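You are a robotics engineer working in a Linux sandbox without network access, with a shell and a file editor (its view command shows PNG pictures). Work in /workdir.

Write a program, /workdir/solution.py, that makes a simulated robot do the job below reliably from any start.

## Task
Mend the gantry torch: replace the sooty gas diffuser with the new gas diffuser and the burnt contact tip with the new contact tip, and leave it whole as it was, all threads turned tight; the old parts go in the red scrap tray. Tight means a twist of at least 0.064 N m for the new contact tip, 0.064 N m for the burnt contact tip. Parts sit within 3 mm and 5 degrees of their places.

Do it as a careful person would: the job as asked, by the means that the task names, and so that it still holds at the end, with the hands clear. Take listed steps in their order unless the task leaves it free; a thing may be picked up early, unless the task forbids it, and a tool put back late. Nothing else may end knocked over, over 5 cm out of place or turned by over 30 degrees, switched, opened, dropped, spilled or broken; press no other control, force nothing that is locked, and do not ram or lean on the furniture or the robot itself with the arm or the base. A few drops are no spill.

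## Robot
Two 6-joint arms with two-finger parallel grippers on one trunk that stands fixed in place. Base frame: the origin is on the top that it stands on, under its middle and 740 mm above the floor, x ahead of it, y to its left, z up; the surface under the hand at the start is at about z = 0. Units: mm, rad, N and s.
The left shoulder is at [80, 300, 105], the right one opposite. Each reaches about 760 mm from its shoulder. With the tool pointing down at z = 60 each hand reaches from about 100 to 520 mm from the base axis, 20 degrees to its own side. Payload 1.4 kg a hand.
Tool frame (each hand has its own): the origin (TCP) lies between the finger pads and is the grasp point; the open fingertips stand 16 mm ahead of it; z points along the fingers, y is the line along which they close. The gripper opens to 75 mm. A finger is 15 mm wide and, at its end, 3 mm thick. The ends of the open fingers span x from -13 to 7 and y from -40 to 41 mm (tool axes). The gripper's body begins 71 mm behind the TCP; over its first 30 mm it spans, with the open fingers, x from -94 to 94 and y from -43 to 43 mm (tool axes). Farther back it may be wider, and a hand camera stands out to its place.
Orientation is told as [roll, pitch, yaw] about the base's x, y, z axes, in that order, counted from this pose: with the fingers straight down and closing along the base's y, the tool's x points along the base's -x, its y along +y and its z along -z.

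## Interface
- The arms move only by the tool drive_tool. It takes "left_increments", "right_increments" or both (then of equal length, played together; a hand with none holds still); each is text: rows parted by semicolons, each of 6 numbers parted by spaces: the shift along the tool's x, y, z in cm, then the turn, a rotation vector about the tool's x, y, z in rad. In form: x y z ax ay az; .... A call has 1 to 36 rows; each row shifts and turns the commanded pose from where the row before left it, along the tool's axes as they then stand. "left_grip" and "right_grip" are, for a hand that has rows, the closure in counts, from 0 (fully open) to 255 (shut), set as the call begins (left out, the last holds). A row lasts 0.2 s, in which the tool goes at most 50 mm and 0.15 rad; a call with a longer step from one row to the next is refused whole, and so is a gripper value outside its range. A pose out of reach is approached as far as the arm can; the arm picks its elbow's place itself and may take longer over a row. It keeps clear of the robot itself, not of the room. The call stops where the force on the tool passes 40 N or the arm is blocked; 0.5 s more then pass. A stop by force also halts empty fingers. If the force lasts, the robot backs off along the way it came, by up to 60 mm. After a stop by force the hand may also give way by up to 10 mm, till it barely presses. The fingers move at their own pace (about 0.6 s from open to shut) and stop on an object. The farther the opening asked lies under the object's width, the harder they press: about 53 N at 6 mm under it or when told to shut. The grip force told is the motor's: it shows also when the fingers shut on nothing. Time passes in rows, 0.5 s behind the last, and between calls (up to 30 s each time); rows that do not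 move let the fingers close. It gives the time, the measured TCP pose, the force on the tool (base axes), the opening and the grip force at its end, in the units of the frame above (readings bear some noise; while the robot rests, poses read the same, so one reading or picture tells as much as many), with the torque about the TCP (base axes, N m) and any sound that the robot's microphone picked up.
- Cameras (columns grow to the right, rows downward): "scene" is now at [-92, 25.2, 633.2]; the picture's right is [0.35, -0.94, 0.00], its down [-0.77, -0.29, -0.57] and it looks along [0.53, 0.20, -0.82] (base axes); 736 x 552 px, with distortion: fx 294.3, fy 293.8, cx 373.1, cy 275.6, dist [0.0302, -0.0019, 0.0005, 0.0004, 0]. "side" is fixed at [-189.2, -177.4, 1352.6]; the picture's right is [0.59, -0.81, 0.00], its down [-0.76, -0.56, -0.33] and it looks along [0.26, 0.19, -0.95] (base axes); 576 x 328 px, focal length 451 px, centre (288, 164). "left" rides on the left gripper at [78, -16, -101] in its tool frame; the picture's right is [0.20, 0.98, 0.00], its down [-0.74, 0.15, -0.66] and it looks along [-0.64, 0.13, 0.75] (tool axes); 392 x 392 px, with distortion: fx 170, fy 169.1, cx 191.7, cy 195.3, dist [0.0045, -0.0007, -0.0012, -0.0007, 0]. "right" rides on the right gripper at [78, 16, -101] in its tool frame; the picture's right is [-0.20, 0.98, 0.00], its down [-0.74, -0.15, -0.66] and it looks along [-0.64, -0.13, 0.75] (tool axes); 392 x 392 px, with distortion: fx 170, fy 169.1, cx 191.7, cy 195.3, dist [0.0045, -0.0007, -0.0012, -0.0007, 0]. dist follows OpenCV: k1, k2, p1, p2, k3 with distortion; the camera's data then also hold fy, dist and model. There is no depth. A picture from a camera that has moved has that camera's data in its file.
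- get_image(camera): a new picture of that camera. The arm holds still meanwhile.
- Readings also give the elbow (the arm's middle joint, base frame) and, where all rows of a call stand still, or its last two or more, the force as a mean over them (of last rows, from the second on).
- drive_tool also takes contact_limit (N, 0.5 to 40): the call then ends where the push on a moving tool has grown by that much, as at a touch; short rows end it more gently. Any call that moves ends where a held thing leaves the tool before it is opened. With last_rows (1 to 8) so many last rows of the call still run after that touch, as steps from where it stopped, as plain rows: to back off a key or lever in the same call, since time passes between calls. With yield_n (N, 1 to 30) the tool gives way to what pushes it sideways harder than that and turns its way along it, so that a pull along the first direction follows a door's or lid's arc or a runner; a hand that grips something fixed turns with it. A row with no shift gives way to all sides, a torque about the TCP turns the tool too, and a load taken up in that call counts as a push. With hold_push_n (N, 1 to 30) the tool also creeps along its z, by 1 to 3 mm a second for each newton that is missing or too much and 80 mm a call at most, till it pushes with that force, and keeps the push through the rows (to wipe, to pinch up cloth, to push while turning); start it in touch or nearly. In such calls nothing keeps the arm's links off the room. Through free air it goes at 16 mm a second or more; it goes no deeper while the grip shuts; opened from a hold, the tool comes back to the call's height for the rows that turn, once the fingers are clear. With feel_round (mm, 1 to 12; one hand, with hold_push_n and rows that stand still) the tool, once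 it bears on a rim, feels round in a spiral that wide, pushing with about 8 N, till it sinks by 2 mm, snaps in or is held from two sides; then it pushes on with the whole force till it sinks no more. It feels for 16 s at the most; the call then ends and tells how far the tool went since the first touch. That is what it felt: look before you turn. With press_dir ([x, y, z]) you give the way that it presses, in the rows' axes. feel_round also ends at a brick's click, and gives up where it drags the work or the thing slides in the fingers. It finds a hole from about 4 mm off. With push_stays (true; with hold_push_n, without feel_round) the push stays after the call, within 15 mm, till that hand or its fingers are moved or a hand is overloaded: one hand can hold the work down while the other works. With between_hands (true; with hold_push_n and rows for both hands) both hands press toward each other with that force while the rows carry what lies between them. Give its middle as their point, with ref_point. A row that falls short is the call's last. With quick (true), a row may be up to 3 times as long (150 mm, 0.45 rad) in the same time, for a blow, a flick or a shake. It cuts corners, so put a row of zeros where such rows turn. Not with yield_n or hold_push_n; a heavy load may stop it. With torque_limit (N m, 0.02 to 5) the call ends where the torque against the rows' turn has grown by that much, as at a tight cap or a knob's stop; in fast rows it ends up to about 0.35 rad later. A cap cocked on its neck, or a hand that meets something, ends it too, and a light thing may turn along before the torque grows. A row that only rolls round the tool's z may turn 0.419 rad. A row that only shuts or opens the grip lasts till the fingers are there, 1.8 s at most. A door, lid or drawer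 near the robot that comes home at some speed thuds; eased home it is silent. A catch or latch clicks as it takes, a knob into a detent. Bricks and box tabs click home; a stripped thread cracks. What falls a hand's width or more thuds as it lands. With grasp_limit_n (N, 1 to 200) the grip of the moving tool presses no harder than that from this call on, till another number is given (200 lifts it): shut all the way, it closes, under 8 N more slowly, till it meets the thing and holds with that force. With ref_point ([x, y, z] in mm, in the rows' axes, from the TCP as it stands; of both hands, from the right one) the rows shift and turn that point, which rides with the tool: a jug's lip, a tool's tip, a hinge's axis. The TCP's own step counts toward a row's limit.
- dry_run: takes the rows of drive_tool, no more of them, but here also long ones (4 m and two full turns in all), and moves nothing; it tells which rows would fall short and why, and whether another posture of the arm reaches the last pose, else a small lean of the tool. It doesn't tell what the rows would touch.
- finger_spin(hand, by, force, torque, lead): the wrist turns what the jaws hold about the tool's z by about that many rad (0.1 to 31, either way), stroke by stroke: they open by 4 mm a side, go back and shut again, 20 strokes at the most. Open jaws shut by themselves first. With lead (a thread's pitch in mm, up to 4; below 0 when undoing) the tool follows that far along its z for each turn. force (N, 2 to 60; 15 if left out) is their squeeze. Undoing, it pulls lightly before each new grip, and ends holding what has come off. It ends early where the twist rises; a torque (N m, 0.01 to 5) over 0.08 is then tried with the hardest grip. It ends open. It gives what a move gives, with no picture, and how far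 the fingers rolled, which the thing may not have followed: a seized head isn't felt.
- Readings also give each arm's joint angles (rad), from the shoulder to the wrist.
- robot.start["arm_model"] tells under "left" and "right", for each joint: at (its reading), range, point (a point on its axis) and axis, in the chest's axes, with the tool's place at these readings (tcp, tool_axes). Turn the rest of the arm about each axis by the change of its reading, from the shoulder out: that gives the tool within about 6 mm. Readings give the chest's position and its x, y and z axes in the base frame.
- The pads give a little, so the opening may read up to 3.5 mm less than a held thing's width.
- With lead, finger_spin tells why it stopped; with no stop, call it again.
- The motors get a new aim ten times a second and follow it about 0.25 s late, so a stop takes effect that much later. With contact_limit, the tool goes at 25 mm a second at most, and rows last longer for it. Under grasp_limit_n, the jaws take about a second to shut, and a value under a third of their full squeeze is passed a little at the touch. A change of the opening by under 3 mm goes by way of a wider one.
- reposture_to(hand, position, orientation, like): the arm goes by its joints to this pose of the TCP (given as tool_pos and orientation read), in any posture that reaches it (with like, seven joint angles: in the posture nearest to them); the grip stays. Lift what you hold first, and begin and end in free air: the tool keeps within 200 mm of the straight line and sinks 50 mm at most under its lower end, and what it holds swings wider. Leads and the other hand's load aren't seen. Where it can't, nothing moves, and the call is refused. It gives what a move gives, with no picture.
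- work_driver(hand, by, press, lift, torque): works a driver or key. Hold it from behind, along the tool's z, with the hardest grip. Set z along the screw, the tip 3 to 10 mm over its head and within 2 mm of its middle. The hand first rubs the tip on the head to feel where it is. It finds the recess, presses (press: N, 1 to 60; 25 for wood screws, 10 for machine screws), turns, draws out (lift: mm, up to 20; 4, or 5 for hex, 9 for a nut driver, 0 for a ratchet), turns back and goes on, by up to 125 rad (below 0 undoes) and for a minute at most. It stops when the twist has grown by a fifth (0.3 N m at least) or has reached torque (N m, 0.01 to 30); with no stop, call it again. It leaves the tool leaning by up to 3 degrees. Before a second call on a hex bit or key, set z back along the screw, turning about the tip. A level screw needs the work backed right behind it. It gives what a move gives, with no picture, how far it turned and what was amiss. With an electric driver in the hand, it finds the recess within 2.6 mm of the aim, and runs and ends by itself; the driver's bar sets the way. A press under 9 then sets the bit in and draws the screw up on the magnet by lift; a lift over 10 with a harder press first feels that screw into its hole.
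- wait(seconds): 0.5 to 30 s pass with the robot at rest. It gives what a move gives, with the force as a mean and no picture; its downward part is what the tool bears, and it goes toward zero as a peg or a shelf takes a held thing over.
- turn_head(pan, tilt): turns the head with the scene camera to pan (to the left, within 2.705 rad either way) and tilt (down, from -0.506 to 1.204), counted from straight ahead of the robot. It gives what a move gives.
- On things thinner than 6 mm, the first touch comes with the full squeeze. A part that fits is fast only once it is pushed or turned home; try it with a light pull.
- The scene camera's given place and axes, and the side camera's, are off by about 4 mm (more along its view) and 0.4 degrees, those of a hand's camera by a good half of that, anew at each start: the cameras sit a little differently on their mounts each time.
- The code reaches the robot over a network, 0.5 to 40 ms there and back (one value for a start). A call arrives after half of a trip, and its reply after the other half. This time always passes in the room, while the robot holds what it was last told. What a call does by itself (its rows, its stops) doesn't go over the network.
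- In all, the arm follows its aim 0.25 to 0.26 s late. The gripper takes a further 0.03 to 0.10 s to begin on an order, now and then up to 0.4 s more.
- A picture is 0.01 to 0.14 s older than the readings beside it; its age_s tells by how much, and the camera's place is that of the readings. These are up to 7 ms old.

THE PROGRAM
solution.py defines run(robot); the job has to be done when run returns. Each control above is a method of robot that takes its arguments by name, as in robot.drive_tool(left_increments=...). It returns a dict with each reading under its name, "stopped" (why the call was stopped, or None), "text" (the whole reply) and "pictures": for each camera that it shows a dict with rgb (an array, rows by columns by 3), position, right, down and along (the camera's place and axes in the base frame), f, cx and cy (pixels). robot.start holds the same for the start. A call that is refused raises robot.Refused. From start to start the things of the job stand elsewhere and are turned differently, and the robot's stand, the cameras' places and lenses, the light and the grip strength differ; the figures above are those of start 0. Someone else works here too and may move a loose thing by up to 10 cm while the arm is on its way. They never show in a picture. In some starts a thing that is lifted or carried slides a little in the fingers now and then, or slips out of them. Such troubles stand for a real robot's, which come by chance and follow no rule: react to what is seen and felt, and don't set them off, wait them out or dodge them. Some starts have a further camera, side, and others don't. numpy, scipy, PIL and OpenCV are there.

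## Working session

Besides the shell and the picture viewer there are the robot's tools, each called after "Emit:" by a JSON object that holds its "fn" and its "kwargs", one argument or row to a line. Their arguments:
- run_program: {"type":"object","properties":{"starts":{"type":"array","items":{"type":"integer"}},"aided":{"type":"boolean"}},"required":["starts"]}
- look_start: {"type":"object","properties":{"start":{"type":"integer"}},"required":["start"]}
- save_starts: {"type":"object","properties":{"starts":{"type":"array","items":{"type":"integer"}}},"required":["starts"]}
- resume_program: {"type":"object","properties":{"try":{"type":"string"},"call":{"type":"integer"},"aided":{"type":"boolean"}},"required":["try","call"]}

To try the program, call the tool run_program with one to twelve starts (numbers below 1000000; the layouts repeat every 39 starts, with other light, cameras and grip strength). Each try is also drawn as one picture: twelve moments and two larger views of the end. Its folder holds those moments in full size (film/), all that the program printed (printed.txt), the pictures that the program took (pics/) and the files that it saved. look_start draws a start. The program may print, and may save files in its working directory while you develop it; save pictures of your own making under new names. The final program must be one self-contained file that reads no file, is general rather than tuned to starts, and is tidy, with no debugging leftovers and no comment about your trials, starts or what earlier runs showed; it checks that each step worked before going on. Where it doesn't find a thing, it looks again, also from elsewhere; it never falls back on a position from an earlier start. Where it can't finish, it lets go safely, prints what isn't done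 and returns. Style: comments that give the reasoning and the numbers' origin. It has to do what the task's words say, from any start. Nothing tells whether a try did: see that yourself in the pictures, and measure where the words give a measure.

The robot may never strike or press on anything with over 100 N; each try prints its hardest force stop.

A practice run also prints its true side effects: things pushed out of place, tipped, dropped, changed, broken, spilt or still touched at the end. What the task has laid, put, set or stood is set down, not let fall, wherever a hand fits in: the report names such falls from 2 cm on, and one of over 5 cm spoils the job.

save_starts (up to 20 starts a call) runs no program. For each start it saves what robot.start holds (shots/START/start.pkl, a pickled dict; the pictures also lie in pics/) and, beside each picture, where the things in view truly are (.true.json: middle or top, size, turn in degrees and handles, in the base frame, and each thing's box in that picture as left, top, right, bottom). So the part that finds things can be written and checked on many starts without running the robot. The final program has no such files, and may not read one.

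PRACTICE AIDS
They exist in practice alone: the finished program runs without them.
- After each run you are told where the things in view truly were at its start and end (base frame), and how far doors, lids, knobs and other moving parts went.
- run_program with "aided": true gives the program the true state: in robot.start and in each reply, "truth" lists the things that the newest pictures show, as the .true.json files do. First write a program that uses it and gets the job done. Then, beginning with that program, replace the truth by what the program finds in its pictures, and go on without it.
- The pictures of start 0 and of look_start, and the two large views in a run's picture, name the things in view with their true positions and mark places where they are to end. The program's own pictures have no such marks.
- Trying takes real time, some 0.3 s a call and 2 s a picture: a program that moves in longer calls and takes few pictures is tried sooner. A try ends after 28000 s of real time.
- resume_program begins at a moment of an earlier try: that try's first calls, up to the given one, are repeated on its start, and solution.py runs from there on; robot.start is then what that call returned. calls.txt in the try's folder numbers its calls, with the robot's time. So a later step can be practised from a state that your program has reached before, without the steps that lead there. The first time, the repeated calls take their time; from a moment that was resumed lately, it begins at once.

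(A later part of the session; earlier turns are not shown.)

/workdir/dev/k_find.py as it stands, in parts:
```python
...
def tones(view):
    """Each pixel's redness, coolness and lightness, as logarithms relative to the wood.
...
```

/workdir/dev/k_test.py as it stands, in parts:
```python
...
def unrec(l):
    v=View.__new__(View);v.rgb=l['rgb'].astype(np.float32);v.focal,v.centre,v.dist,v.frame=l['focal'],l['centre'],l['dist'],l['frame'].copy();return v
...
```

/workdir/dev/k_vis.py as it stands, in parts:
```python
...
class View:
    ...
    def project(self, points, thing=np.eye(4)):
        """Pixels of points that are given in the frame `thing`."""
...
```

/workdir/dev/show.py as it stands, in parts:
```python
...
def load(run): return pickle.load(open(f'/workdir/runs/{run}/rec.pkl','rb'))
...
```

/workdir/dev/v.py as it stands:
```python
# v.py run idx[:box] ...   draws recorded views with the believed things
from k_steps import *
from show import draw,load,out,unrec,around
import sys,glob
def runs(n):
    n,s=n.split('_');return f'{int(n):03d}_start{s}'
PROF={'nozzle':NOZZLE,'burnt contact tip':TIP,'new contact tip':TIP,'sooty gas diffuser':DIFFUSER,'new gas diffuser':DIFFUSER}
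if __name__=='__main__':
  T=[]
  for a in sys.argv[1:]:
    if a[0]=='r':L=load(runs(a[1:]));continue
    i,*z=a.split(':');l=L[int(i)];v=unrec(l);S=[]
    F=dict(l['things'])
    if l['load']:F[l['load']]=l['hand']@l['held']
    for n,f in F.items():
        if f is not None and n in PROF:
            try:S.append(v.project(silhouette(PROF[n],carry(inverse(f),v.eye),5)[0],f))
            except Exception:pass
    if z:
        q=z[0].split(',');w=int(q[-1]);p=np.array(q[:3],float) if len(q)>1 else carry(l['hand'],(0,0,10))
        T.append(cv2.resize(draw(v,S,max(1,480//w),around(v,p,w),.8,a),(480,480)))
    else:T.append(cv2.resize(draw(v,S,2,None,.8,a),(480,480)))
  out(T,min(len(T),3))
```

Emit:
{"fn": "run_program", "kwargs": {
  "starts": [153,154,155,156,157,158,159,160,161,162,163,164],
  "aided": true
}}

```text
start 153: the program ran to its end; ended at 1281 s after 596 calls; force stops 0; side effects: none; picture: runs/053_start153/film.png
truly, at the start (base frame, mm): new gas diffuser middle [146.0, -40.0, 10.0], turned -111.0 degrees; new contact tip middle [256.0, -231.0, 23.0], turned 104.0 degrees; long copper nozzle middle [280.0, -40.0, 103.0], turned -90.0 degrees; scrap top [270.0, 260.0, 4.0], turned -90.0 degrees; red scrap tray middle [270.0, 260.0, 16.0], turned -90.0 degrees; leaflet middle [519.0, 70.0, 133.0], turned -99.0 degrees
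truly, at the end (base frame, mm): new gas diffuser middle [280.0, -40.0, 89.0], turned -102.0 degrees; new contact tip middle [280.0, -40.0, 117.0], turned 166.0 degrees; long copper nozzle middle [280.0, -40.0, 103.0], turned -83.0 degrees; sooty gas diffuser middle [277.0, 290.0, 14.0], turned 70.0 degrees; burnt contact tip middle [277.0, 227.0, 27.0], turned 21.0 degrees; scrap top [275.0, 258.0, 4.0], turned -90.0 degrees; red scrap tray middle [275.0, 258.0, 16.0], turned -90.0 degrees
Trouble in the step 'take the nozzle off': INJECTED in take_nozzle_off>take_off>grip_on_torch>settle
Trouble in the step 'put the burnt contact tip in the scrap tray': INJECTED in <lambda>>scrap>unscrew>holds_fast
Trouble in the step 'put the sooty gas diffuser in the scrap tray': INJECTED in <lambda>>scrap>bring>travel
Trouble in the step 'fit the new gas diffuser': INJECTED in fit_diffuser>slide_on>tries>move
Trouble in the step 'screw the new contact tip in tight': INJECTED in fit_tip>tighten>approach>travel
Trouble in the step 'screw the new contact tip in tight': INJECTED in fit_tip>tighten>swing_back>move
Trouble in the step 'put the nozzle back on': the right arm stopped: stopped in row 11 (right hand): the held thing left the tool; the commanded pose is now the measured one
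The torch is mended.
calls 596 pics 66 time 1279.8 cpu 82

start 154: the program ran to its end; ended at 1231 s after 562 calls; force stops 0; side effects: none; picture: runs/053_start154/film.png
truly, at the start (base frame, mm): new gas diffuser middle [352.0, -25.0, 10.0], turned 109.0 degrees; new contact tip middle [312.0, -187.0, 23.0], turned -20.0 degrees; long copper nozzle middle [280.0, -40.0, 103.0], turned -90.0 degrees; scrap top [270.0, 260.0, 4.0], turned -90.0 degrees; red scrap tray middle [270.0, 260.0, 16.0], turned -90.0 degrees; leaflet middle [514.0, 97.0, 133.0], turned -88.0 degrees
truly, at the end (base frame, mm): new gas diffuser middle [280.0, -40.0, 89.0], turned 110.0 degrees; new contact tip middle [280.0, -40.0, 117.0], turned -31.0 degrees; long copper nozzle middle [280.0, -40.0, 103.0], turned -90.0 degrees; sooty gas diffuser middle [271.0, 291.0, 14.0], turned -19.0 degrees; burnt contact tip middle [271.0, 232.0, 27.0], turned 0.0 degrees; scrap top [270.0, 260.0, 4.0], turned -90.0 degrees; red scrap tray middle [270.0, 260.0, 16.0], turned -90.0 degrees; leaflet middle [514.0, 97.0, 133.0], turned -88.0 degrees
Trouble in the step 'take the nozzle off': INJECTED in take_nozzle_off>take_off>approach>travel
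Trouble in the step 'put the burnt contact tip in the scrap tray': INJECTED in <lambda>>scrap>unscrew
Trouble in the step 'put the burnt contact tip in the scrap tray': INJECTED in <lambda>>scrap>bring>travel
Trouble in the step 'screw the new contact tip in tight': INJECTED in fit_tip>tighten>twist_at>move
Trouble in the step 'screw the new contact tip in tight': INJECTED in fit_tip>tighten>move
Trouble in the step 'put the nozzle back on': INJECTED in fit_nozzle>fetch>pick_up>move
The torch is mended.
calls 562 pics 59 time 1230.2 cpu 75

start 155: the program ran to its end; ended at 1122 s after 502 calls; force stops 0; side effects: none; picture: runs/053_start155/film.png
truly, at the start (base frame, mm): new gas diffuser middle [64.0, 69.0, 10.0], turned -158.0 degrees; new contact tip middle [108.0, 24.0, 23.0], turned 23.0 degrees; long copper nozzle middle [230.0, 60.0, 103.0], turned -90.0 degrees; scrap top [220.0, 360.0, 4.0], turned -90.0 degrees; leaflet middle [438.0, 231.0, 133.0], turned -78.0 degrees; red scrap tray middle [220.0, 360.0, 16.0], turned -90.0 degrees
truly, at the end (base frame, mm): new gas diffuser middle [230.0, 60.0, 89.0], turned -76.0 degrees; new contact tip middle [230.0, 60.0, 117.0], turned -5.0 degrees; long copper nozzle middle [230.0, 60.0, 103.0], turned -81.0 degrees; sooty gas diffuser middle [223.0, 331.0, 14.0], turned 31.0 degrees; burnt contact tip middle [225.0, 389.0, 27.0], turned -171.0 degrees; scrap top [220.0, 360.0, 4.0], turned -90.0 degrees; red scrap tray middle [220.0, 360.0, 16.0], turned -90.0 degrees; leaflet middle [438.0, 231.0, 133.0], turned -78.0 degrees
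Trouble in the step 'put the burnt contact tip in the scrap tray': INJECTED in <lambda>>scrap>unscrew>swing_back>move
Trouble in the step 'put the burnt contact tip in the scrap tray': INJECTED in <lambda>>scrap>unscrew>holds_fast
Trouble in the step 'screw the new contact tip in tight': INJECTED in fit_tip>tighten>move
Trouble in the step 'put the nozzle back on': INJECTED in fit_nozzle>fetch>pick_up>approach>travel
The torch is mended.
calls 502 pics 53 time 1120.8 cpu 75

start 156: the program ran to its end; ended at 1108 s after 510 calls; force stops 0; side effects: none; picture: runs/053_start156/film.png
truly, at the start (base frame, mm): new gas diffuser middle [242.0, -202.0, 10.0], turned 155.0 degrees; new contact tip middle [310.0, -40.0, 23.0], turned -57.0 degrees; long copper nozzle middle [280.0, 60.0, 103.0], turned -90.0 degrees; scrap top [270.0, 360.0, 4.0], turned -90.0 degrees; red scrap tray middle [270.0, 360.0, 16.0], turned -90.0 degrees; leaflet middle [486.0, 87.0, 133.0], turned -86.0 degrees
truly, at the end (base frame, mm): new gas diffuser middle [280.0, 60.0, 89.0], turned 142.0 degrees; new contact tip middle [280.0, 60.0, 117.0], turned -55.0 degrees; long copper nozzle middle [279.0, 61.0, 103.0], turned -90.0 degrees; sooty gas diffuser middle [272.0, 359.0, 14.0], turned 0.0 degrees; burnt contact tip middle [254.0, 404.0, 10.0], turned 55.0 degrees; scrap top [270.0, 360.0, 4.0], turned -90.0 degrees; red scrap tray middle [270.0, 360.0, 16.0], turned -90.0 degrees; leaflet middle [486.0, 87.0, 133.0], turned -86.0 degrees
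Trouble in the step 'put the burnt contact tip in the scrap tray': INJECTED in <lambda>>scrap>unscrew>move
Trouble in the step 'put the sooty gas diffuser in the scrap tray': INJECTED in <lambda>>scrap>locate>survey>park
Trouble in the step 'screw the new contact tip in tight': INJECTED in fit_tip>tighten>grip_on_torch>move
Trouble in the step 'screw the new contact tip in tight': INJECTED in fit_tip>tighten>twist_at>move
The torch is mended.
calls 510 pics 53 time 1106.2 cpu 64

start 157: the program ran to its end; ended at 1227 s after 546 calls; force stops 0; side effects: none; picture: runs/053_start157/film.png
truly, at the start (base frame, mm): new gas diffuser middle [172.0, -250.0, 10.0], turned -123.0 degrees; new contact tip middle [305.0, -321.0, 6.0], turned -100.0 degrees; long copper nozzle middle [230.0, -90.0, 103.0], turned -90.0 degrees; burnt contact tip middle [230.0, -90.0, 117.0], turned -90.0 degrees; scrap top [220.0, 210.0, 4.0], turned -90.0 degrees; leaflet middle [454.0, -131.0, 133.0], turned -100.0 degrees; red scrap tray middle [220.0, 210.0, 16.0], turned -90.0 degrees
truly, at the end (base frame, mm): new gas diffuser middle [230.0, -90.0, 89.0], turned -50.0 degrees; new contact tip middle [230.0, -90.0, 117.0], turned -76.0 degrees; long copper nozzle middle [230.0, -90.0, 103.0], turned -90.0 degrees; sooty gas diffuser middle [221.0, 242.0, 14.0], turned -106.0 degrees; burnt contact tip middle [223.0, 176.0, 27.0], turned -105.0 degrees; scrap top [220.0, 210.0, 4.0], turned -90.0 degrees; red scrap tray middle [220.0, 210.0, 16.0], turned -90.0 degrees; leaflet middle [454.0, -131.0, 133.0], turned -100.0 degrees
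Trouble in the step 'put the burnt contact tip in the scrap tray': INJECTED in <lambda>>scrap>unscrew>grip_on_torch>settle
Trouble in the step 'screw the new contact tip in tight': INJECTED in fit_tip>fetch>pick_up>move
Trouble in the step 'screw the new contact tip in tight': INJECTED in fit_tip>tighten>swing_back>move
Trouble in the step 'put the nozzle back on': INJECTED in fit_nozzle>slide_on>tries>settle
The torch is mended.
calls 546 pics 63 time 1226.2 cpu 96

start 158: the program ran to its end; ended at 1344 s after 591 calls; force stops 0; side effects: none; picture: runs/053_start158/film.png
truly, at the start (base frame, mm): new gas diffuser middle [110.0, -150.0, 10.0], turned 92.0 degrees; long copper nozzle middle [280.0, -40.0, 103.0], turned -90.0 degrees; scrap top [270.0, 260.0, 4.0], turned -90.0 degrees; red scrap tray middle [270.0, 260.0, 16.0], turned -90.0 degrees; leaflet middle [491.0, 82.0, 133.0], turned -96.0 degrees
truly, at the end (base frame, mm): new gas diffuser middle [280.0, -40.0, 89.0], turned 120.0 degrees; new contact tip middle [280.0, -40.0, 117.0], turned 98.0 degrees; long copper nozzle middle [280.0, -40.0, 103.0], turned -91.0 degrees; sooty gas diffuser middle [273.0, 289.0, 14.0], turned -108.0 degrees; burnt contact tip middle [271.0, 233.0, 27.0], turned 0.0 degrees; scrap top [273.0, 259.0, 4.0], turned -90.0 degrees; red scrap tray middle [273.0, 259.0, 16.0], turned -90.0 degrees; leaflet middle [491.0, 82.0, 133.0], turned -96.0 degrees
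Trouble in the step 'put the burnt contact tip in the scrap tray': INJECTED in <lambda>>scrap>unscrew
Trouble in the step 'put the sooty gas diffuser in the scrap tray': INJECTED in <lambda>>scrap>set_down>move
Trouble in the step 'fit the new gas diffuser': INJECTED in fit_diffuser>fetch>pick_up>approach>travel
Trouble in the step 'screw the new contact tip in tight': INJECTED in fit_tip>tighten>grip_on_torch>move
Trouble in the step 'put the nozzle back on': INJECTED in fit_nozzle>slide_on>tries>bring>travel
The torch is mended.
calls 591 pics 66 time 1343.1 cpu 86

start 159: the program ran to its end; ended at 1213 s after 553 calls; force stops 0; side effects: none; picture: runs/053_start159/film.png
truly, at the start (base frame, mm): new gas diffuser middle [437.0, -233.0, 10.0], turned -138.0 degrees; new contact tip middle [328.0, -123.0, 23.0], turned 144.0 degrees; long copper nozzle middle [280.0, -40.0, 103.0], turned -90.0 degrees; scrap top [270.0, 260.0, 4.0], turned -90.0 degrees; red scrap tray middle [270.0, 260.0, 16.0], turned -90.0 degrees; leaflet middle [448.0, 128.0, 133.0], turned -86.0 degrees
truly, at the end (base frame, mm): new gas diffuser middle [280.0, -40.0, 89.0], turned -180.0 degrees; new contact tip middle [280.0, -40.0, 117.0], turned 118.0 degrees; long copper nozzle middle [280.0, -40.0, 103.0], turned -89.0 degrees; sooty gas diffuser middle [275.0, 291.0, 14.0], turned -90.0 degrees; burnt contact tip middle [273.0, 231.0, 27.0], turned 19.0 degrees; scrap top [271.0, 260.0, 4.0], turned -90.0 degrees; red scrap tray middle [271.0, 260.0, 16.0], turned -90.0 degrees; leaflet middle [448.0, 128.0, 133.0], turned -86.0 degrees
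Trouble in the step 'put the burnt contact tip in the scrap tray': INJECTED in <lambda>>scrap>unscrew>swing_back>move
Trouble in the step 'put the burnt contact tip in the scrap tray': INJECTED in <lambda>>scrap>unscrew>move
Trouble in the step 'screw the new contact tip in tight': INJECTED in fit_tip>tighten>move
Trouble in the step 'screw the new contact tip in tight': INJECTED in fit_tip>tighten>twist_at>move
Trouble in the step 'put the nozzle back on': INJECTED in fit_nozzle>slide_on>tries>settle
The torch is mended.
calls 553 pics 61 time 1212.0 cpu 71

start 160: the program ran to its end; ended at 1168 s after 446 calls; force stops 0; side effects: none; picture: runs/053_start160/film.png
truly, at the start (base frame, mm): new gas diffuser middle [200.0, -356.0, 10.0], turned -46.0 degrees; new contact tip middle [169.0, -131.0, 6.0], turned -56.0 degrees; long copper nozzle middle [280.0, -140.0, 103.0], turned -90.0 degrees; scrap top [270.0, 160.0, 4.0], turned -90.0 degrees; red scrap tray middle [270.0, 160.0, 16.0], turned -90.0 degrees; leaflet middle [464.0, -97.0, 133.0], turned -94.0 degrees
truly, at the end (base frame, mm): new gas diffuser middle [280.0, -140.0, 89.0], turned -59.0 degrees; new contact tip middle [102.0, -99.0, 6.0], turned -59.0 degrees; long copper nozzle middle [155.0, 25.0, 38.0], turned -90.0 degrees; sooty gas diffuser middle [274.0, 160.0, 14.0], turned -60.0 degrees; burnt contact tip middle [270.0, 126.0, 27.0], turned 0.0 degrees; scrap top [270.0, 160.0, 4.0], turned -90.0 degrees; red scrap tray middle [270.0, 160.0, 16.0], turned -90.0 degrees; leaflet middle [464.0, -97.0, 133.0], turned -94.0 degrees
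Trouble in the step 'put the burnt contact tip in the scrap tray': INJECTED in <lambda>>scrap>unscrew
Trouble in the step 'fit the new gas diffuser': INJECTED in fit_diffuser>slide_on>tries>move
Trouble in the step 'screw the new contact tip in tight': INJECTED in fit_tip>fetch>pick_up>move
Trouble in the step 'screw the new contact tip in tight': no good grip on the new contact tip is found
Trouble in the step 'screw the new contact tip in tight': the new contact tip is no longer there
Trouble in the step 'screw the new contact tip in tight': the new contact tip is no longer there
Trouble in the step 'screw the new contact tip in tight': INJECTED in fit_tip>locate>search>vantage><genexpr>>travel
Trouble in the step 'screw the new contact tip in tight': the new contact tip is no longer there
Not done: screw the new contact tip in tight; put the nozzle back on; check the scrap and take the hands clear
calls 446 pics 72 time 1167.7 cpu 129

start 161: the program ran to its end; ended at 1523 s after 711 calls; force stops 0; side effects: none; picture: runs/053_start161/film.png
truly, at the start (base frame, mm): new gas diffuser middle [109.0, -81.0, 10.0], turned 78.0 degrees; new contact tip middle [139.0, -212.0, 23.0], turned 144.0 degrees; long copper nozzle middle [180.0, -140.0, 103.0], turned -90.0 degrees; burnt contact tip middle [180.0, -140.0, 117.0], turned -90.0 degrees; scrap top [170.0, 160.0, 4.0], turned -90.0 degrees; leaflet middle [417.0, -142.0, 133.0], turned -88.0 degrees; red scrap tray middle [170.0, 160.0, 16.0], turned -90.0 degrees
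truly, at the end (base frame, mm): new gas diffuser middle [180.0, -140.0, 89.0], turned 93.0 degrees; new contact tip middle [180.0, -140.0, 117.0], turned -156.0 degrees; long copper nozzle middle [180.0, -140.0, 103.0], turned -76.0 degrees; sooty gas diffuser middle [173.0, 191.0, 14.0], turned -119.0 degrees; burnt contact tip middle [170.0, 129.0, 27.0], turned -106.0 degrees; scrap top [170.0, 160.0, 4.0], turned -90.0 degrees; red scrap tray middle [170.0, 160.0, 16.0], turned -90.0 degrees; leaflet middle [417.0, -142.0, 133.0], turned -88.0 degrees
Trouble in the step 'put the burnt contact tip in the scrap tray': INJECTED in <lambda>>scrap>unscrew>swing_back>move
Trouble in the step 'fit the new gas diffuser': INJECTED in fit_diffuser>fetch>pick_up>lift>move
Trouble in the step 'fit the new gas diffuser': INJECTED in fit_diffuser>slide_on>tries>settle
Trouble in the step 'screw the new contact tip in tight': INJECTED in fit_tip>tighten>grip_on_torch>settle
Trouble in the step 'screw the new contact tip in tight': INJECTED in fit_tip>tighten>grip_on_torch>settle
Trouble in the step 'put the nozzle back on': INJECTED in fit_nozzle>slide_on>tries>settle
The torch is mended.
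calls 711 pics 73 time 1522.1 cpu 99

start 162: the program ran to its end; ended at 1001 s after 460 calls; force stops 0; side effects: none; picture: runs/053_start162/film.png
truly, at the start (base frame, mm): new gas diffuser middle [153.0, -72.0, 10.0], turned -24.0 degrees; new contact tip middle [283.0, -249.0, 23.0], turned -56.0 degrees; long copper nozzle middle [280.0, -140.0, 103.0], turned -90.0 degrees; scrap top [270.0, 160.0, 4.0], turned -90.0 degrees; red scrap tray middle [270.0, 160.0, 16.0], turned -90.0 degrees; leaflet middle [512.0, 4.0, 133.0], turned -105.0 degrees
truly, at the end (base frame, mm): new gas diffuser middle [280.0, -140.0, 89.0], turned -39.0 degrees; new contact tip middle [280.0, -140.0, 117.0], turned -43.0 degrees; long copper nozzle middle [279.0, -140.0, 103.0], turned -90.0 degrees; sooty gas diffuser middle [272.0, 159.0, 14.0], turned -60.0 degrees; burnt contact tip middle [271.0, 128.0, 27.0], turned 0.0 degrees; scrap top [270.0, 160.0, 4.0], turned -90.0 degrees; red scrap tray middle [270.0, 160.0, 16.0], turned -90.0 degrees
Trouble in the step 'put the burnt contact tip in the scrap tray': INJECTED in <lambda>>scrap>unscrew>move
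Trouble in the step 'put the sooty gas diffuser in the scrap tray': INJECTED in <lambda>>scrap>take_off>grip_on_torch>settle
Trouble in the step 'screw the new contact tip in tight': INJECTED in fit_tip>tighten>swing_back>move
The torch is mended.
calls 460 pics 52 time 999.4 cpu 58

start 163: the program ran to its end; ended at 1317 s after 608 calls; force stops 0; side effects: none; picture: runs/053_start163/film.png
truly, at the start (base frame, mm): new gas diffuser middle [307.0, -144.0, 10.0], turned 17.0 degrees; new contact tip middle [205.0, -191.0, 23.0], turned -125.0 degrees; long copper nozzle middle [280.0, -40.0, 103.0], turned -90.0 degrees; scrap top [270.0, 260.0, 4.0], turned -90.0 degrees; red scrap tray middle [270.0, 260.0, 16.0], turned -90.0 degrees; leaflet middle [515.0, -33.0, 133.0], turned -89.0 degrees
truly, at the end (base frame, mm): new gas diffuser middle [280.0, -40.0, 89.0], turned 40.0 degrees; new contact tip middle [280.0, -40.0, 117.0], turned -87.0 degrees; long copper nozzle middle [280.0, -41.0, 103.0], turned -90.0 degrees; sooty gas diffuser middle [273.0, 292.0, 14.0], turned -74.0 degrees; burnt contact tip middle [275.0, 234.0, 27.0], turned 10.0 degrees; scrap top [272.0, 258.0, 4.0], turned -90.0 degrees; red scrap tray middle [272.0, 258.0, 16.0], turned -90.0 degrees
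Trouble in the step 'take the nozzle off': INJECTED in take_nozzle_off>put_aside>set_down>let_go
Trouble in the step 'put the burnt contact tip in the scrap tray': INJECTED in <lambda>>scrap>unscrew>grip_on_torch>move
Trouble in the step 'fit the new gas diffuser': INJECTED in fit_diffuser>fetch>pick_up>approach>travel
Trouble in the step 'screw the new contact tip in tight': INJECTED in fit_tip>start_thread>tries>settle
Trouble in the step 'screw the new contact tip in tight': INJECTED in fit_tip>tighten>swing_back>move
Trouble in the step 'put the nozzle back on': INJECTED in fit_nozzle>slide_on>tries>move
The torch is mended.
calls 608 pics 65 time 1316.2 cpu 77

start 164: the program ran to its end; ended at 1140 s after 521 calls; force stops 0; side effects: none; picture: runs/053_start164/film.png
truly, at the start (base frame, mm): new gas diffuser middle [223.0, -197.0, 10.0], turned 116.0 degrees; new contact tip middle [354.0, -201.0, 6.0], turned 83.0 degrees; long copper nozzle middle [280.0, 10.0, 103.0], turned -90.0 degrees; scrap top [270.0, 310.0, 4.0], turned -90.0 degrees; red scrap tray middle [270.0, 310.0, 16.0], turned -90.0 degrees; leaflet middle [497.0, 66.0, 133.0], turned -78.0 degrees
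truly, at the end (base frame, mm): new gas diffuser middle [280.0, 10.0, 89.0], turned 160.0 degrees; new contact tip middle [280.0, 10.0, 117.0], turned 121.0 degrees; long copper nozzle middle [280.0, 10.0, 103.0], turned -80.0 degrees; sooty gas diffuser middle [272.0, 283.0, 14.0], turned -27.0 degrees; burnt contact tip middle [270.0, 342.0, 27.0], turned 30.0 degrees; scrap top [271.0, 310.0, 4.0], turned -90.0 degrees; red scrap tray middle [271.0, 310.0, 16.0], turned -90.0 degrees
Trouble in the step 'put the burnt contact tip in the scrap tray': INJECTED in <lambda>>scrap>unscrew>grip_on_torch>move
Trouble in the step 'fit the new gas diffuser': INJECTED in fit_diffuser>slide_on>tries>settle
Trouble in the step 'screw the new contact tip in tight': INJECTED in fit_tip>tighten>twist_at>move
The torch is mended.
calls 521 pics 58 time 1139.0 cpu 65
```

```bash
cd /workdir/dev; cp solution_v4.py ../solution.py
```

```text
(no output)
```

```bash
cd /workdir/dev; sed -n '/fit_tip ====/,$p' ../runs/053_start160/log.txt | grep -v "sees \(scrap\|tip rack\|nozzle\|sooty\|burnt\)" | cut -c1-200
```

```text
 263  587 fit_tip ========
 266  593 sees new contact tip [-108.5    9.8    5.5] lying-149 fit0.78 err [ 2.5  0.8 -0.5]
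 266  593 survey #36
 269  616 approach new contact tip cost4 op29 arc0 r [-107.6   10.6   94. ] h29 l0.27 o29.3
 270  616 sight_torch #37 True r [-107.7   10.7   94.4] h29 l0.27 o29.3 sd0.3
 270  616 sees new contact tip [-110.7    8.2    5.5] lying-149 fit0.93 err [ 0.3 -0.8 -0.5]
 272  619 sight_torch #38 True r [-110.4    8.7   46.5] h29 l0.27 o29.3 sd0.3
 272  619 sees new contact tip [-110.5    8.3    5.5] lying-149 fit0.92 err [ 0.5 -0.7 -0.5]
 275  625 shut_on r [-110.5    8.6   18.4] h29 l0.27 o12.1 F[ 1.   0.1 -0.5]
 276  628 lift r [-110.2    9.6   92.7] h29 l0.26 o12.1
 279  631 sight_torch #39 True r [-175.2   43.3   92.6] h29 l0.26 o12.1 sd0.4 load err [ 0.7  0.2 -0.3]
 279  631 measure_load [ 0.4 -0.2 -0.9 -0.1 -0.   0. ] 28 -> err [1.6 0.5 0. ]
 279  631 bring r [-175.2   43.3   92.6] h29 l0.26 o12.1 goal [-156.8   53.8    5.5]
 281  636 let_go r [-177.1   40.9   18.3] h30 l0.27 o12.0 foot [-156.8   52.4    5.7] F[-0.5 -2.7  4.3]
 291  667 approach new contact tip cost11 op29 arc0 r [-193.1   33.1   90.3] h-150 l0.51 o28.9
 292  667 sight_torch #40 True r [-193.2   33.4   90.4] h-150 l0.51 o28.9 sd0.6
 292  667 sees new contact tip [-180.5   40.6    5.5] lying-149 fit0.67 err [-2.5 -0.4 -0.5]
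 293  670 TROUBLE INJECTED in fit_tip>fetch>pick_up>move
 293  670 recover ========
 299  692 fit_tip ========
 300  692 sees new contact tip [-175.8   41.7    5.5] lying-149 fit0.76 err [ 2.2  0.7 -0.5]
 300  692 survey #41
 304  711 approach new contact tip cost24 op29 arc0 r [-192.3   34.5   90.2] h-150 l0.51 o29.0
 305  711 sight_torch #42 True r [-192.8   34.7   90. ] h-150 l0.51 o29.0 sd0.6
 305  711 sees new contact tip [-180.3   40.9    5.5] lying29 fit0.67 err [-2.3 -0.1 -0.5]
 305  711 TROUBLE the new contact tip lies otherwise than it seemed
 312  737 approach new contact tip cost5 op29 arc0 l [-176.5   43.3   90.2] h29 l0.52 o28.8
 313  737 sight_torch #43 False l [-176.5   43.3   90.2] h29 l0.52 o28.8 sd2.6
 313  737 sees new contact tip [-174.6   42.8    5.5] lying29 fit0.65 err [ 3.4  1.8 -0.5]
 315  740 sight_torch #44 False l [-171.7   46.    45.2] h29 l0.52 o28.8 sd3.0
 315  740 sees new contact tip [-177.    41.     5.5] lying-149 fit0.79 err [ 1.   0.  -0.5]
 315  740 TROUBLE the new contact tip lies otherwise than it seemed
 321  765 approach new contact tip cost24 op29 arc0 r [-193.5   34.3   90.4] h-150 l0.51 o29.0
 322  765 sight_torch #45 True r [-193.5   34.3   90.2] h-150 l0.51 o29.0 sd0.6
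 322  765 sees new contact tip [-180.7   40.3    5.5] lying-149 fit0.65 err [-2.7 -0.7 -0.5]
 324  768 sight_torch #46 True r [-186.3   35.2   45. ] h-150 l0.52 o29.0 sd0.6
 324  768 sees new contact tip [-181.1   39.7    5.5] lying29 fit0.71 err [-3.1 -1.3 -0.5]
 324  768 TROUBLE the new contact tip lies otherwise than it seemed
 330  794 approach new contact tip cost5 op29 arc0 l [-175.6   41.8   89.3] h29 l0.52 o28.8
 331  794 sight_torch #47 False l [-175.6   41.8   89.3] h29 l0.52 o28.8 sd2.6
 331  794 sees new contact tip [-175.3   41.6    5.5] lying-149 fit0.79 err [ 2.7  0.6 -0.5]
 331  794 TROUBLE the new contact tip lies otherwise than it seemed
 337  819 approach new contact tip cost24 op29 arc0 r [-190.5   33.6   90.7] h-150 l0.52 o29.0
 338  819 sight_torch #48 True r [-190.8   33.8   90.7] h-150 l0.51 o29.0 sd0.5
 338  819 sees new contact tip [-180.7   40.4    5.5] lying-149 fit0.71 err [-2.7 -0.6 -0.5]
 340  822 sight_torch #49 True r [-185.3   34.9   45. ] h-150 l0.52 o29.0 sd0.5
 340  822 sees new contact tip [-181.1   40.     5.5] lying29 fit0.68 err [-3.1 -1.  -0.5]
 340  822 TROUBLE the new contact tip lies otherwise than it seemed
 341  825 TROUBLE no good grip on the new contact tip is found
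 341  825 recover ========
 345  842 fit_tip ========
 346  842 sees new contact tip [-175.9   41.6    5.5] lying-149 fit0.75 err [ 2.1  0.6 -0.5]
 346  842 survey #50
 349  860 approach new contact tip cost30 op29 arc0 r [-192.1   34.6   92.4] h-150 l0.51 o29.0
 350  860 sight_torch #51 True r [-192.2   34.6   92.3] h-150 l0.51 o29.0 sd0.5
 350  860 sees new contact tip [-180.2   40.7    5.5] lying29 fit0.66 err [-2.2 -0.3 -0.5]
 350  860 TROUBLE the new contact tip lies otherwise than it seemed
 355  884 approach new contact tip cost5 op29 arc0 l [-175.3   43.    90.7] h29 l0.52 o28.8
 356  884 sight_torch #52 False l [-175.3   43.    90.7] h29 l0.52 o28.8 sd2.6
 356  884 sees new contact tip [-175.3   41.6    5.5] lying-149 fit0.80 err [ 2.7  0.6 -0.5]
 356  884 TROUBLE the new contact tip lies otherwise than it seemed
 361  907 approach new contact tip cost30 op29 arc0 r [-191.5   34.    90.7] h-150 l0.51 o29.0
 362  907 sight_torch #53 True r [-191.7   34.2   90.7] h-150 l0.51 o29.0 sd0.5
 362  907 sees new contact tip [-181.4   40.7    5.5] lying29 fit0.63 err [-3.4 -0.3 -0.5]
 362  907 TROUBLE the new contact tip lies otherwise than it seemed
 367  931 approach new contact tip cost5 op29 arc0 l [-176.2   43.3   90.9] h30 l0.52 o28.8
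 368  931 sight_torch #54 False l [-176.2   43.3   90.9] h30 l0.52 o28.8 sd2.6
 368  931 sees new contact tip [-173.8   42.5    5.5] lying29 fit0.75 err [ 4.2  1.5 -0.5]
 370  934 sight_torch #55 False l [-168.9   45.9   45.6] h29 l0.52 o28.8 sd3.0
 370  934 sees new contact tip [-178.4   40.3    5.5] lying-149 fit0.80 err [-0.4 -0.7 -0.5]
 370  934 TROUBLE the new contact tip lies otherwise than it seemed
 376  960 approach new contact tip cost29 op29 arc0 r [-194.6   32.3   91.5] h-150 l0.51 o29.0
 377  960 sight_torch #56 True r [-194.7   32.5   91.6] h-150 l0.51 o29.0 sd0.5
 377  960 sees new contact tip NO (true [-178.   41.    6.])
 377  960 TROUBLE the new contact tip is no longer there
 377  960 recover ========
 381  977 fit_tip ========
 381  977 search new contact tip
 382  977 sees new contact tip NO (true [-178.   41.    6.])
 382  977 survey #57
 385  986 sight_torch #58 True r [-59.9 -32.9 176.2] h29 l0.32 o29.0 sd0.2
 385  986 sees new contact tip NO (true [-178.   41.    6.])
 388  992 sight_torch #59 True r [  0.1 -25.2 173.1] h89 l0.32 o29.0 sd0.2
 388  992 sees new contact tip NO (true [-178.   41.    6.])
 393 1005 sight_torch #60 True l [-56.1  86.6 173.3] h-60 l0.44 o28.8 sd0.2
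 393 1005 sees new contact tip [-177.9   39.3    5.5] lying-149 fit0.62 err [ 0.1 -1.7 -0.5]
 396 1010 sight_torch #61 True l [-143.4   95.4  169.2] h-119 l0.32 o28.8 sd0.3
 396 1010 sees new contact tip [-180.3   38.9    5.5] lying-149 fit0.76 err [-2.3 -2.1 -0.5]
 401 1035 approach new contact tip cost34 op29 arc0 r [-185.    36.3   91. ] h-150 l0.51 o29.0
 402 1035 sight_torch #62 True r [-185.2   36.1   90.9] h-150 l0.51 o29.0 sd0.4
 402 1035 sees new contact tip NO (true [-178.   41.    6.])
 402 1035 TROUBLE the new contact tip is no longer there
 402 1035 recover ========
 406 1053 fit_tip ========
 406 1053 search new contact tip
 407 1053 sees new contact tip NO (true [-178.   41.    6.])
 407 1053 survey #63
 410 1062 sight_torch #64 True r [-58.9 -34.6 175.8] h29 l0.32 o29.0 sd0.2
 410 1062 sees new contact tip NO (true [-178.   41.    6.])
 413 1068 sight_torch #65 True r [  1.  -25.  174.2] h89 l0.31 o29.0 sd0.2
 413 1068 sees new contact tip NO (true [-178.   41.    6.])
 417 1082 TROUBLE INJECTED in fit_tip>locate>search>vantage><genexpr>>travel
 417 1082 recover ========
 420 1090 fit_tip ========
 420 1090 search new contact tip
 421 1090 sees new contact tip NO (true [-178.   41.    6.])
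 421 1090 survey #66
 424 1099 sight_torch #67 True r [-60.1 -34.5 174.8] h29 l0.32 o29.0 sd0.2
 424 1099 sees new contact tip NO (true [-178.   41.    6.])
 427 1105 sight_torch #68 True r [ -0.  -25.5 173.6] h89 l0.32 o29.0 sd0.2
 427 1105 sees new contact tip NO (true [-178.   41.    6.])
 432 1118 sight_torch #69 True l [-25.7  99.3 175.6] h-75 l0.45 o28.8 sd0.2
 432 1118 sees new contact tip [-179.2   39.7    5.5] lying-149 fit0.65 err [-1.2 -1.3 -0.5]
 435 1122 sight_torch #70 True l [-147.1   94.8  160.4] h-119 l0.31 o28.8 sd0.3
 435 1122 sees new contact tip [-179.1   39.2    5.5] lying-149 fit0.70 err [-1.1 -1.8 -0.5]
 440 1147 approach new contact tip cost39 op29 arc0 r [-182.    35.5   63.5] h-150 l0.51 o29.0
 441 1147 sight_torch #71 True r [-182.4   35.5   63.3] h-150 l0.51 o29.0 sd0.4
 441 1147 sees new contact tip NO (true [-178.   41.    6.])
 441 1147 TROUBLE the new contact tip is no longer there
 441 1147 recover ========
 446 1168 rest_lead right [-14.  -11.4  -5.4 -20.8  -3.7  -1.7] [ 0.7  4.4 22.6  0.9  5.5 11.4]
 446 1168 rest_lead left [-2.9 -2.1 -4.7 -2.2 -1.9 -2.1] [ 1.3  3.6 -0.3  3.5  2.5  5.2]
```

```bash
cd /workdir/dev; python3 v.py r53_160 37:-111,9,5,90 42:-178,41,5,90 43:-178,41,5,90 44:-178,41,5,110 46:-178,41,5,110 57:-178,41,5,60; cat t10.py; cat show.py
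```

```text
# offline finder on recorded views: t10.py thing run_start ...
from k_steps import *
from t7 import make
from show import *
import sys
def runs(n):
    n,s=n.split('_');return f'{int(n):03d}_start{s}'
OPT=[a for a in sys.argv if a[0]=='-'];sys.argv=[a for a in sys.argv if a[0]!='-']
class Fake:
    pass
def replay(run,name,show=(),fresh=False):
    s=int(run.split('_')[1])%39;L=load(runs(run));j=make(s);th=[t for t in j.things if name in t.name][0];th.frame=None;T=[];good=[]
    real=j.arms;key={'nozzle':'long copper nozzle'}.get(th.name,th.name)
    for i,l in enumerate(L):
        v=unrec(l)
        if l['load']==th.name:
            th.frame=None;continue
        for t in j.things:
            if t is not th:t.frame=l['things'][t.name];t.mounted=t.frame is not None and t.frame[2,3]>50
        f=l['things'][th.name]
        if f is not None and f[2,3]>50:continue
        arm=None
        if l['tag']=='survey':j.leaflet=find_leaflet(v,j.on_bench) or j.leaflet;j.arms=real
        else:
            if i<2 or (i<5 and l['h']=='left'):continue
            arm=Fake();arm.name=l['h'];arm.hand=l['hand'];arm.opening=l['opening'];arm.held=l['held']
            arm.load=l['load'] and [t for t in j.things if t.name==l['load']][0];j.arms=[a for a in real if a.name!=arm.name]
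        tr=l['truth'].get(key)
        if '-f' in OPT:th.frame=None
        r=j.sees(v,th,arm);near=tr is not None and arm and norm(tr[0]-v.eye)<330 and v.inside(v.project(tr[0]),10)
        if r or near or (not arm and i<12):
            m='%s #%d %s '%(run,i,l['h'] or 'head')
            if r:
                vt=th.votes;k=vt.argmax();opp=vt[1+(k-1+18)%36] if k else vt[1:].max()
                m+='%s fit%.2f err%s votes %.2f/%.2f/up%.2f'%('up' if th.standing else 'lying%d'%np.degrees(np.arctan2(th.frame[1,2],th.frame[0,2])),th.fit,tr and (th.centre-tr[0]).round(1),vt[k],opp,vt[0])
            else:m+='NO'
            if not r or tr is None or norm(th.centre-tr[0])>3 or '-v' in OPT:print(m)
            else:good.append(th.fit)
        if i in show:
            sh=j.shown(v,arm,th);p=tr[0] if tr else th.centre;w=90 if arm else 45
            S=[v.project(silhouette(th.profile,carry(inverse(th.frame),v.eye),3)[0],th.frame)] if r else []
            T.append(cv2.resize(draw(v,S,360//w,around(v,p,w),.8,'%s %d'%(run,i)),(360,360)))
            u=copy.copy(v);u.rgb=np.dstack([th.tone(*tones(v))*255,th.likeness(v,sh)*255,(1-sh)*200]).astype(np.float32)
            T.append(cv2.resize(draw(u,S,360//w,around(v,p,w),1),(360,360)))
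    print(run,'good',len(good),np.round(np.percentile(good or [0],[0,50]),2));return T
if __name__=='__main__':
    T=[]
    for a in sys.argv[2:]:
        r,*sh=a.split(':');T+=replay(r,sys.argv[1],[int(x) for x in sh[0].split(',')] if sh else ())
    if T:out(T,4)
from k_test import *
from plot import grid
def draw(v,sets=(),sc=2,box=None,gamma=1,tag=''):
    x,y,w,h=box or (0,0,v.rgb.shape[1],v.rgb.shape[0]);x=int(np.clip(x,0,v.rgb.shape[1]-w));y=int(np.clip(y,0,v.rgb.shape[0]-h))
    im=cv2.resize((255*(v.rgb[y:y+h,x:x+w,::-1]/255)**gamma).astype(np.uint8),None,fx=sc,fy=sc,interpolation=cv2.INTER_CUBIC)
    for U,c in zip(sets,[(0,255,0),(255,0,255),(0,255,255),(255,255,0),(0,0,255)]*9):
        for u in np.reshape(U,(-1,2)): cv2.circle(im,tuple(((u-[x,y]+.5)*sc*8).astype(int).tolist()),6,c,-1,cv2.LINE_AA,3)
    cv2.putText(im,str(tag),(3,14),0,.5,(0,255,255));return im
def around(v,p,w,h=None):
    h=h or w;u=v.project(np.array(p,float));return (u[0]-w/2,u[1]-h/2,w,h)
def load(run): return pickle.load(open(f'/workdir/runs/{run}/rec.pkl','rb'))
def out(T,cols): grid(T,cols,'/workdir/pics/s.png')
```

View /workdir/pics/s.png

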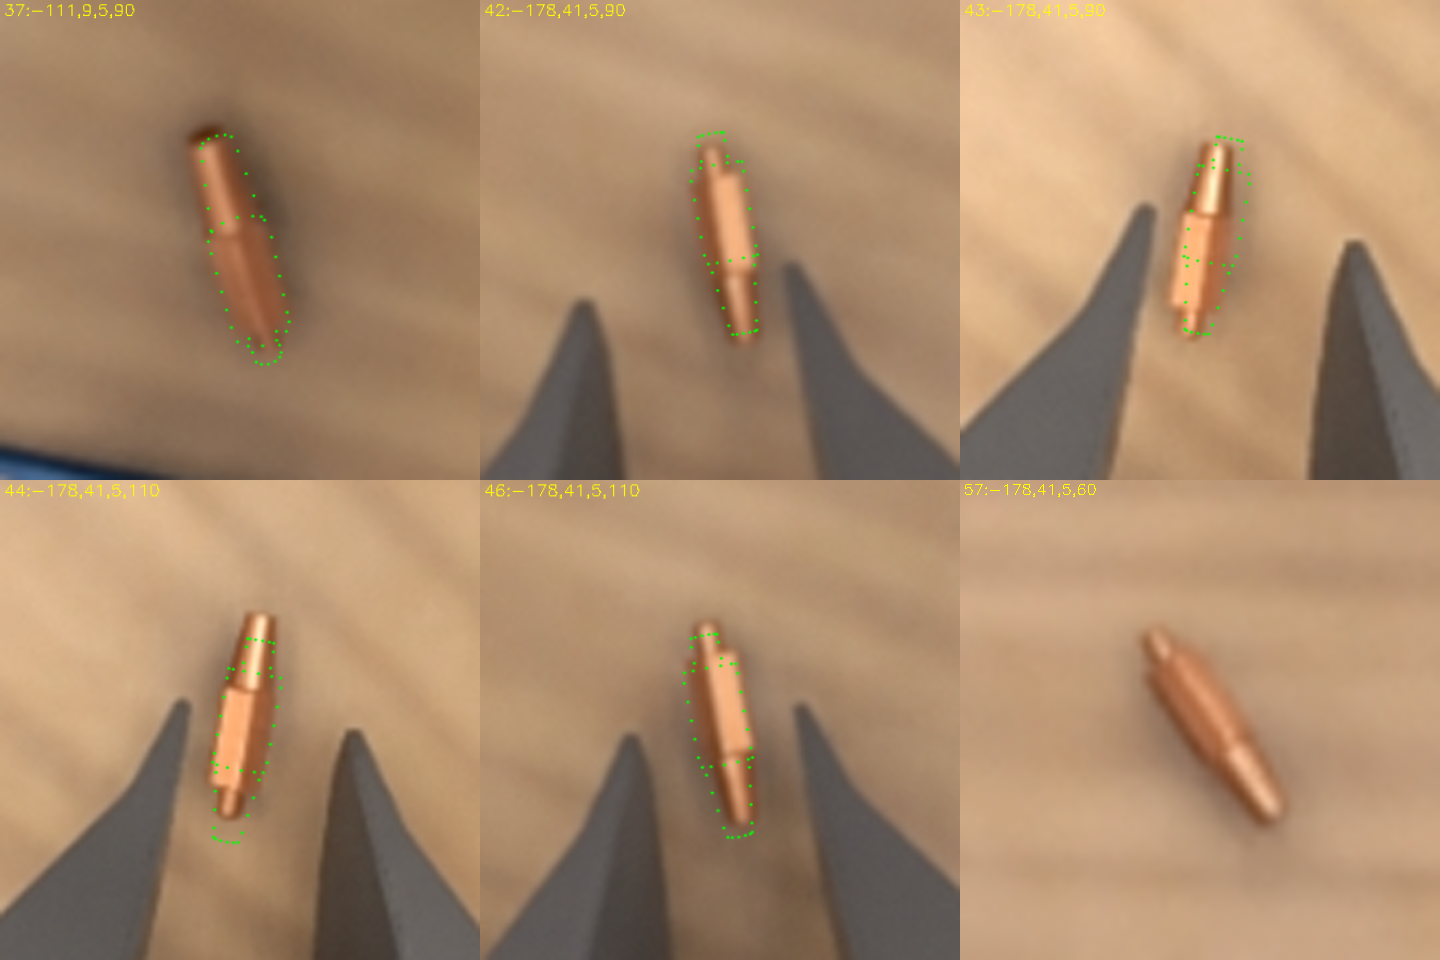

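```bash
cd /workdir/dev; cat > t28.py <<'EOF'
from k_steps import *
from show import *
np.set_printoptions(precision=2,suppress=True,linewidth=220)
L=load('053_start160')
for i in 42,43,44,57:
    v=unrec(L[i]);T=tones(v)
    ax=np.array([np.cos(np.radians(-149)),np.sin(np.radians(-149)),0])
    for along_ in -5,13:
        u=v.project(np.array([-178,41,6.])+along_*ax).round().astype(int)
        w=12 if i!=57 else 7
        print(i,along_)
        for t in T:print('  ',t[u[1],u[0]-w:u[0]+w])
EOF
python3 t28.py; python3 t10.py "new contact" 53_160:42,43,44,46,57,62 | tail -40
```

```text
42 -5
   [ 0.02  0.02  0.01  0.02  0.01  0.01  0.05  0.15  0.27  0.35  0.33  0.19  0.13  0.12  0.13  0.12  0.12  0.13  0.07 -0.   -0.02 -0.02 -0.02 -0.03]
   [ 0.02  0.04  0.04  0.06  0.06  0.06  0.   -0.16 -0.37 -0.56 -0.58 -0.32 -0.18 -0.18 -0.19 -0.19 -0.17 -0.17 -0.03  0.08  0.11  0.1   0.1   0.1 ]
   [-0.16 -0.17 -0.19 -0.21 -0.23 -0.23 -0.27 -0.38 -0.51 -0.59 -0.49 -0.09  0.19  0.28  0.29  0.24  0.1  -0.16 -0.23 -0.19 -0.15 -0.14 -0.11 -0.09]
42 13
   [-0.01 -0.02 -0.01 -0.01 -0.01  0.    0.02  0.06  0.17  0.3   0.24  0.14  0.12  0.18  0.26  0.26  0.11  0.02 -0.02 -0.04 -0.06 -0.08 -0.12 -0.16]
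   [ 0.08  0.07  0.06  0.07  0.06  0.05  0.05 -0.02 -0.22 -0.55 -0.43 -0.19 -0.14 -0.25 -0.41 -0.39 -0.07  0.08  0.12  0.13  0.19  0.27  0.37  0.46]
   [-0.12 -0.15 -0.17 -0.23 -0.29 -0.36 -0.41 -0.5  -0.68 -0.83 -0.5  -0.03  0.13 -0.04 -0.39 -0.62 -0.48 -0.4  -0.39 -0.38 -0.38 -0.47 -0.58 -0.64]
43 -5
   [-0.16 -0.11 -0.07 -0.05 -0.01  0.02  0.11  0.14  0.12  0.12  0.13  0.13  0.19  0.35  0.37  0.32  0.24  0.13  0.04  0.03  0.04  0.04  0.03  0.04]
   [ 0.43  0.34  0.23  0.15  0.06 -0.01 -0.16 -0.22 -0.19 -0.25 -0.27 -0.24 -0.32 -0.65 -0.61 -0.47 -0.35 -0.14 -0.01 -0.01 -0.02 -0.04 -0.02 -0.03]
   [-0.68 -0.66 -0.46 -0.3  -0.34 -0.34 -0.37 -0.18  0.05  0.06  0.05  0.06 -0.07 -0.51 -0.58 -0.54 -0.54 -0.47 -0.38 -0.39 -0.37 -0.35 -0.29 -0.28]
43 13
   [-0.01 -0.01 -0.   -0.   -0.01 -0.    0.01  0.06  0.26  0.31  0.16  0.02 -0.19  0.05  0.31  0.27  0.08  0.02 -0.   -0.   -0.01 -0.01 -0.01 -0.01]
   [ 0.07  0.07  0.07  0.06  0.08  0.07  0.07  0.01 -0.41 -0.54 -0.27 -0.03  0.27 -0.09 -0.66 -0.45 -0.05  0.01  0.03  0.01  0.02  0.02  0.02  0.01]
   [-0.08 -0.1  -0.13 -0.18 -0.21 -0.27 -0.29 -0.32 -0.69 -0.58 -0.16  0.15  0.34 -0.09 -0.8  -0.78 -0.4  -0.31 -0.27 -0.25 -0.18 -0.12 -0.09 -0.07]
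44 -5
   [-0.05 -0.02  0.    0.    0.04  0.17  0.21  0.16  0.19  0.2   0.19  0.17  0.13  0.3   0.39  0.36  0.33  0.28  0.15  0.05  0.01  0.01  0.02  0.03]
   [ 0.17  0.09  0.05  0.03 -0.02 -0.3  -0.36 -0.22 -0.32 -0.35 -0.33 -0.27 -0.16 -0.54 -0.7  -0.58 -0.5  -0.4  -0.19 -0.02  0.02  0.01  0.01 -0.  ]
   [-0.31 -0.34 -0.39 -0.41 -0.42 -0.53 -0.27  0.13  0.11  0.1   0.1   0.14  0.17 -0.38 -0.67 -0.66 -0.65 -0.64 -0.51 -0.39 -0.38 -0.38 -0.35 -0.33]
44 13
   [-0.01 -0.01 -0.01  0.    0.01  0.02  0.11  0.34  0.37  0.24  0.15  0.01 -0.14  0.07  0.3   0.34  0.23  0.06  0.   -0.01 -0.02 -0.02 -0.02 -0.03]
   [ 0.08  0.09  0.08  0.08  0.07  0.06 -0.08 -0.54 -0.67 -0.36 -0.24  0.    0.21 -0.1  -0.56 -0.62 -0.32 -0.01  0.07  0.07  0.07  0.06  0.06  0.06]
   [-0.17 -0.22 -0.27 -0.32 -0.38 -0.39 -0.53 -0.86 -0.73 -0.25 -0.02  0.28  0.4   0.05 -0.52 -0.73 -0.61 -0.31 -0.21 -0.2  -0.17 -0.12 -0.08 -0.04]
57 -5
   [0.02 0.02 0.06 0.18 0.33 0.28 0.3  0.33 0.26 0.19 0.21 0.23 0.16 0.06]
   [ 0.03  0.03 -0.01 -0.26 -0.57 -0.42 -0.48 -0.57 -0.4  -0.27 -0.31 -0.33 -0.22 -0.04]
   [-0.16 -0.21 -0.32 -0.57 -0.71 -0.4  -0.35 -0.36 -0.13  0.06 -0.01 -0.13 -0.14 -0.03]
57 13
   [0.   0.02 0.04 0.1  0.2  0.34 0.32 0.15 0.06 0.1  0.16 0.14 0.04 0.02]
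   [ 0.06  0.04  0.01 -0.09 -0.27 -0.56 -0.58 -0.21 -0.06 -0.13 -0.25 -0.19 -0.01  0.03]
   [-0.18 -0.27 -0.35 -0.46 -0.61 -0.77 -0.62 -0.09  0.22  0.12 -0.15 -0.26 -0.15 -0.12]
53_160 #40 right NO
53_160 #43 left lying29 fit0.65 err[ 3.4  1.8 -0.5] votes 1.03/1.01/up0.57
53_160 #46 right lying29 fit0.71 err[-3.1 -1.3 -0.5] votes 1.22/1.20/up0.60
53_160 #49 right lying29 fit0.68 err[-3.1 -1.  -0.5] votes 1.24/1.21/up0.57
53_160 #53 right lying29 fit0.63 err[-3.4 -0.3 -0.5] votes 1.21/1.19/up0.58
53_160 #54 left lying29 fit0.75 err[ 4.2  1.5 -0.5] votes 1.28/1.26/up0.69
53_160 #56 right NO
53_160 #61 left lying-149 fit0.88 err[-2.3 -2.1 -0.5] votes 1.41/1.34/up0.82
53_160 #62 right lying-149 fit0.63 err[-3.7 -0.7 -0.5] votes 1.26/1.25/up0.67
53_160 #71 right lying-149 fit0.67 err[-4.6 -1.6 -0.5] votes 1.41/1.38/up0.73
53_160 good 40 [0.65 0.8 ]
```

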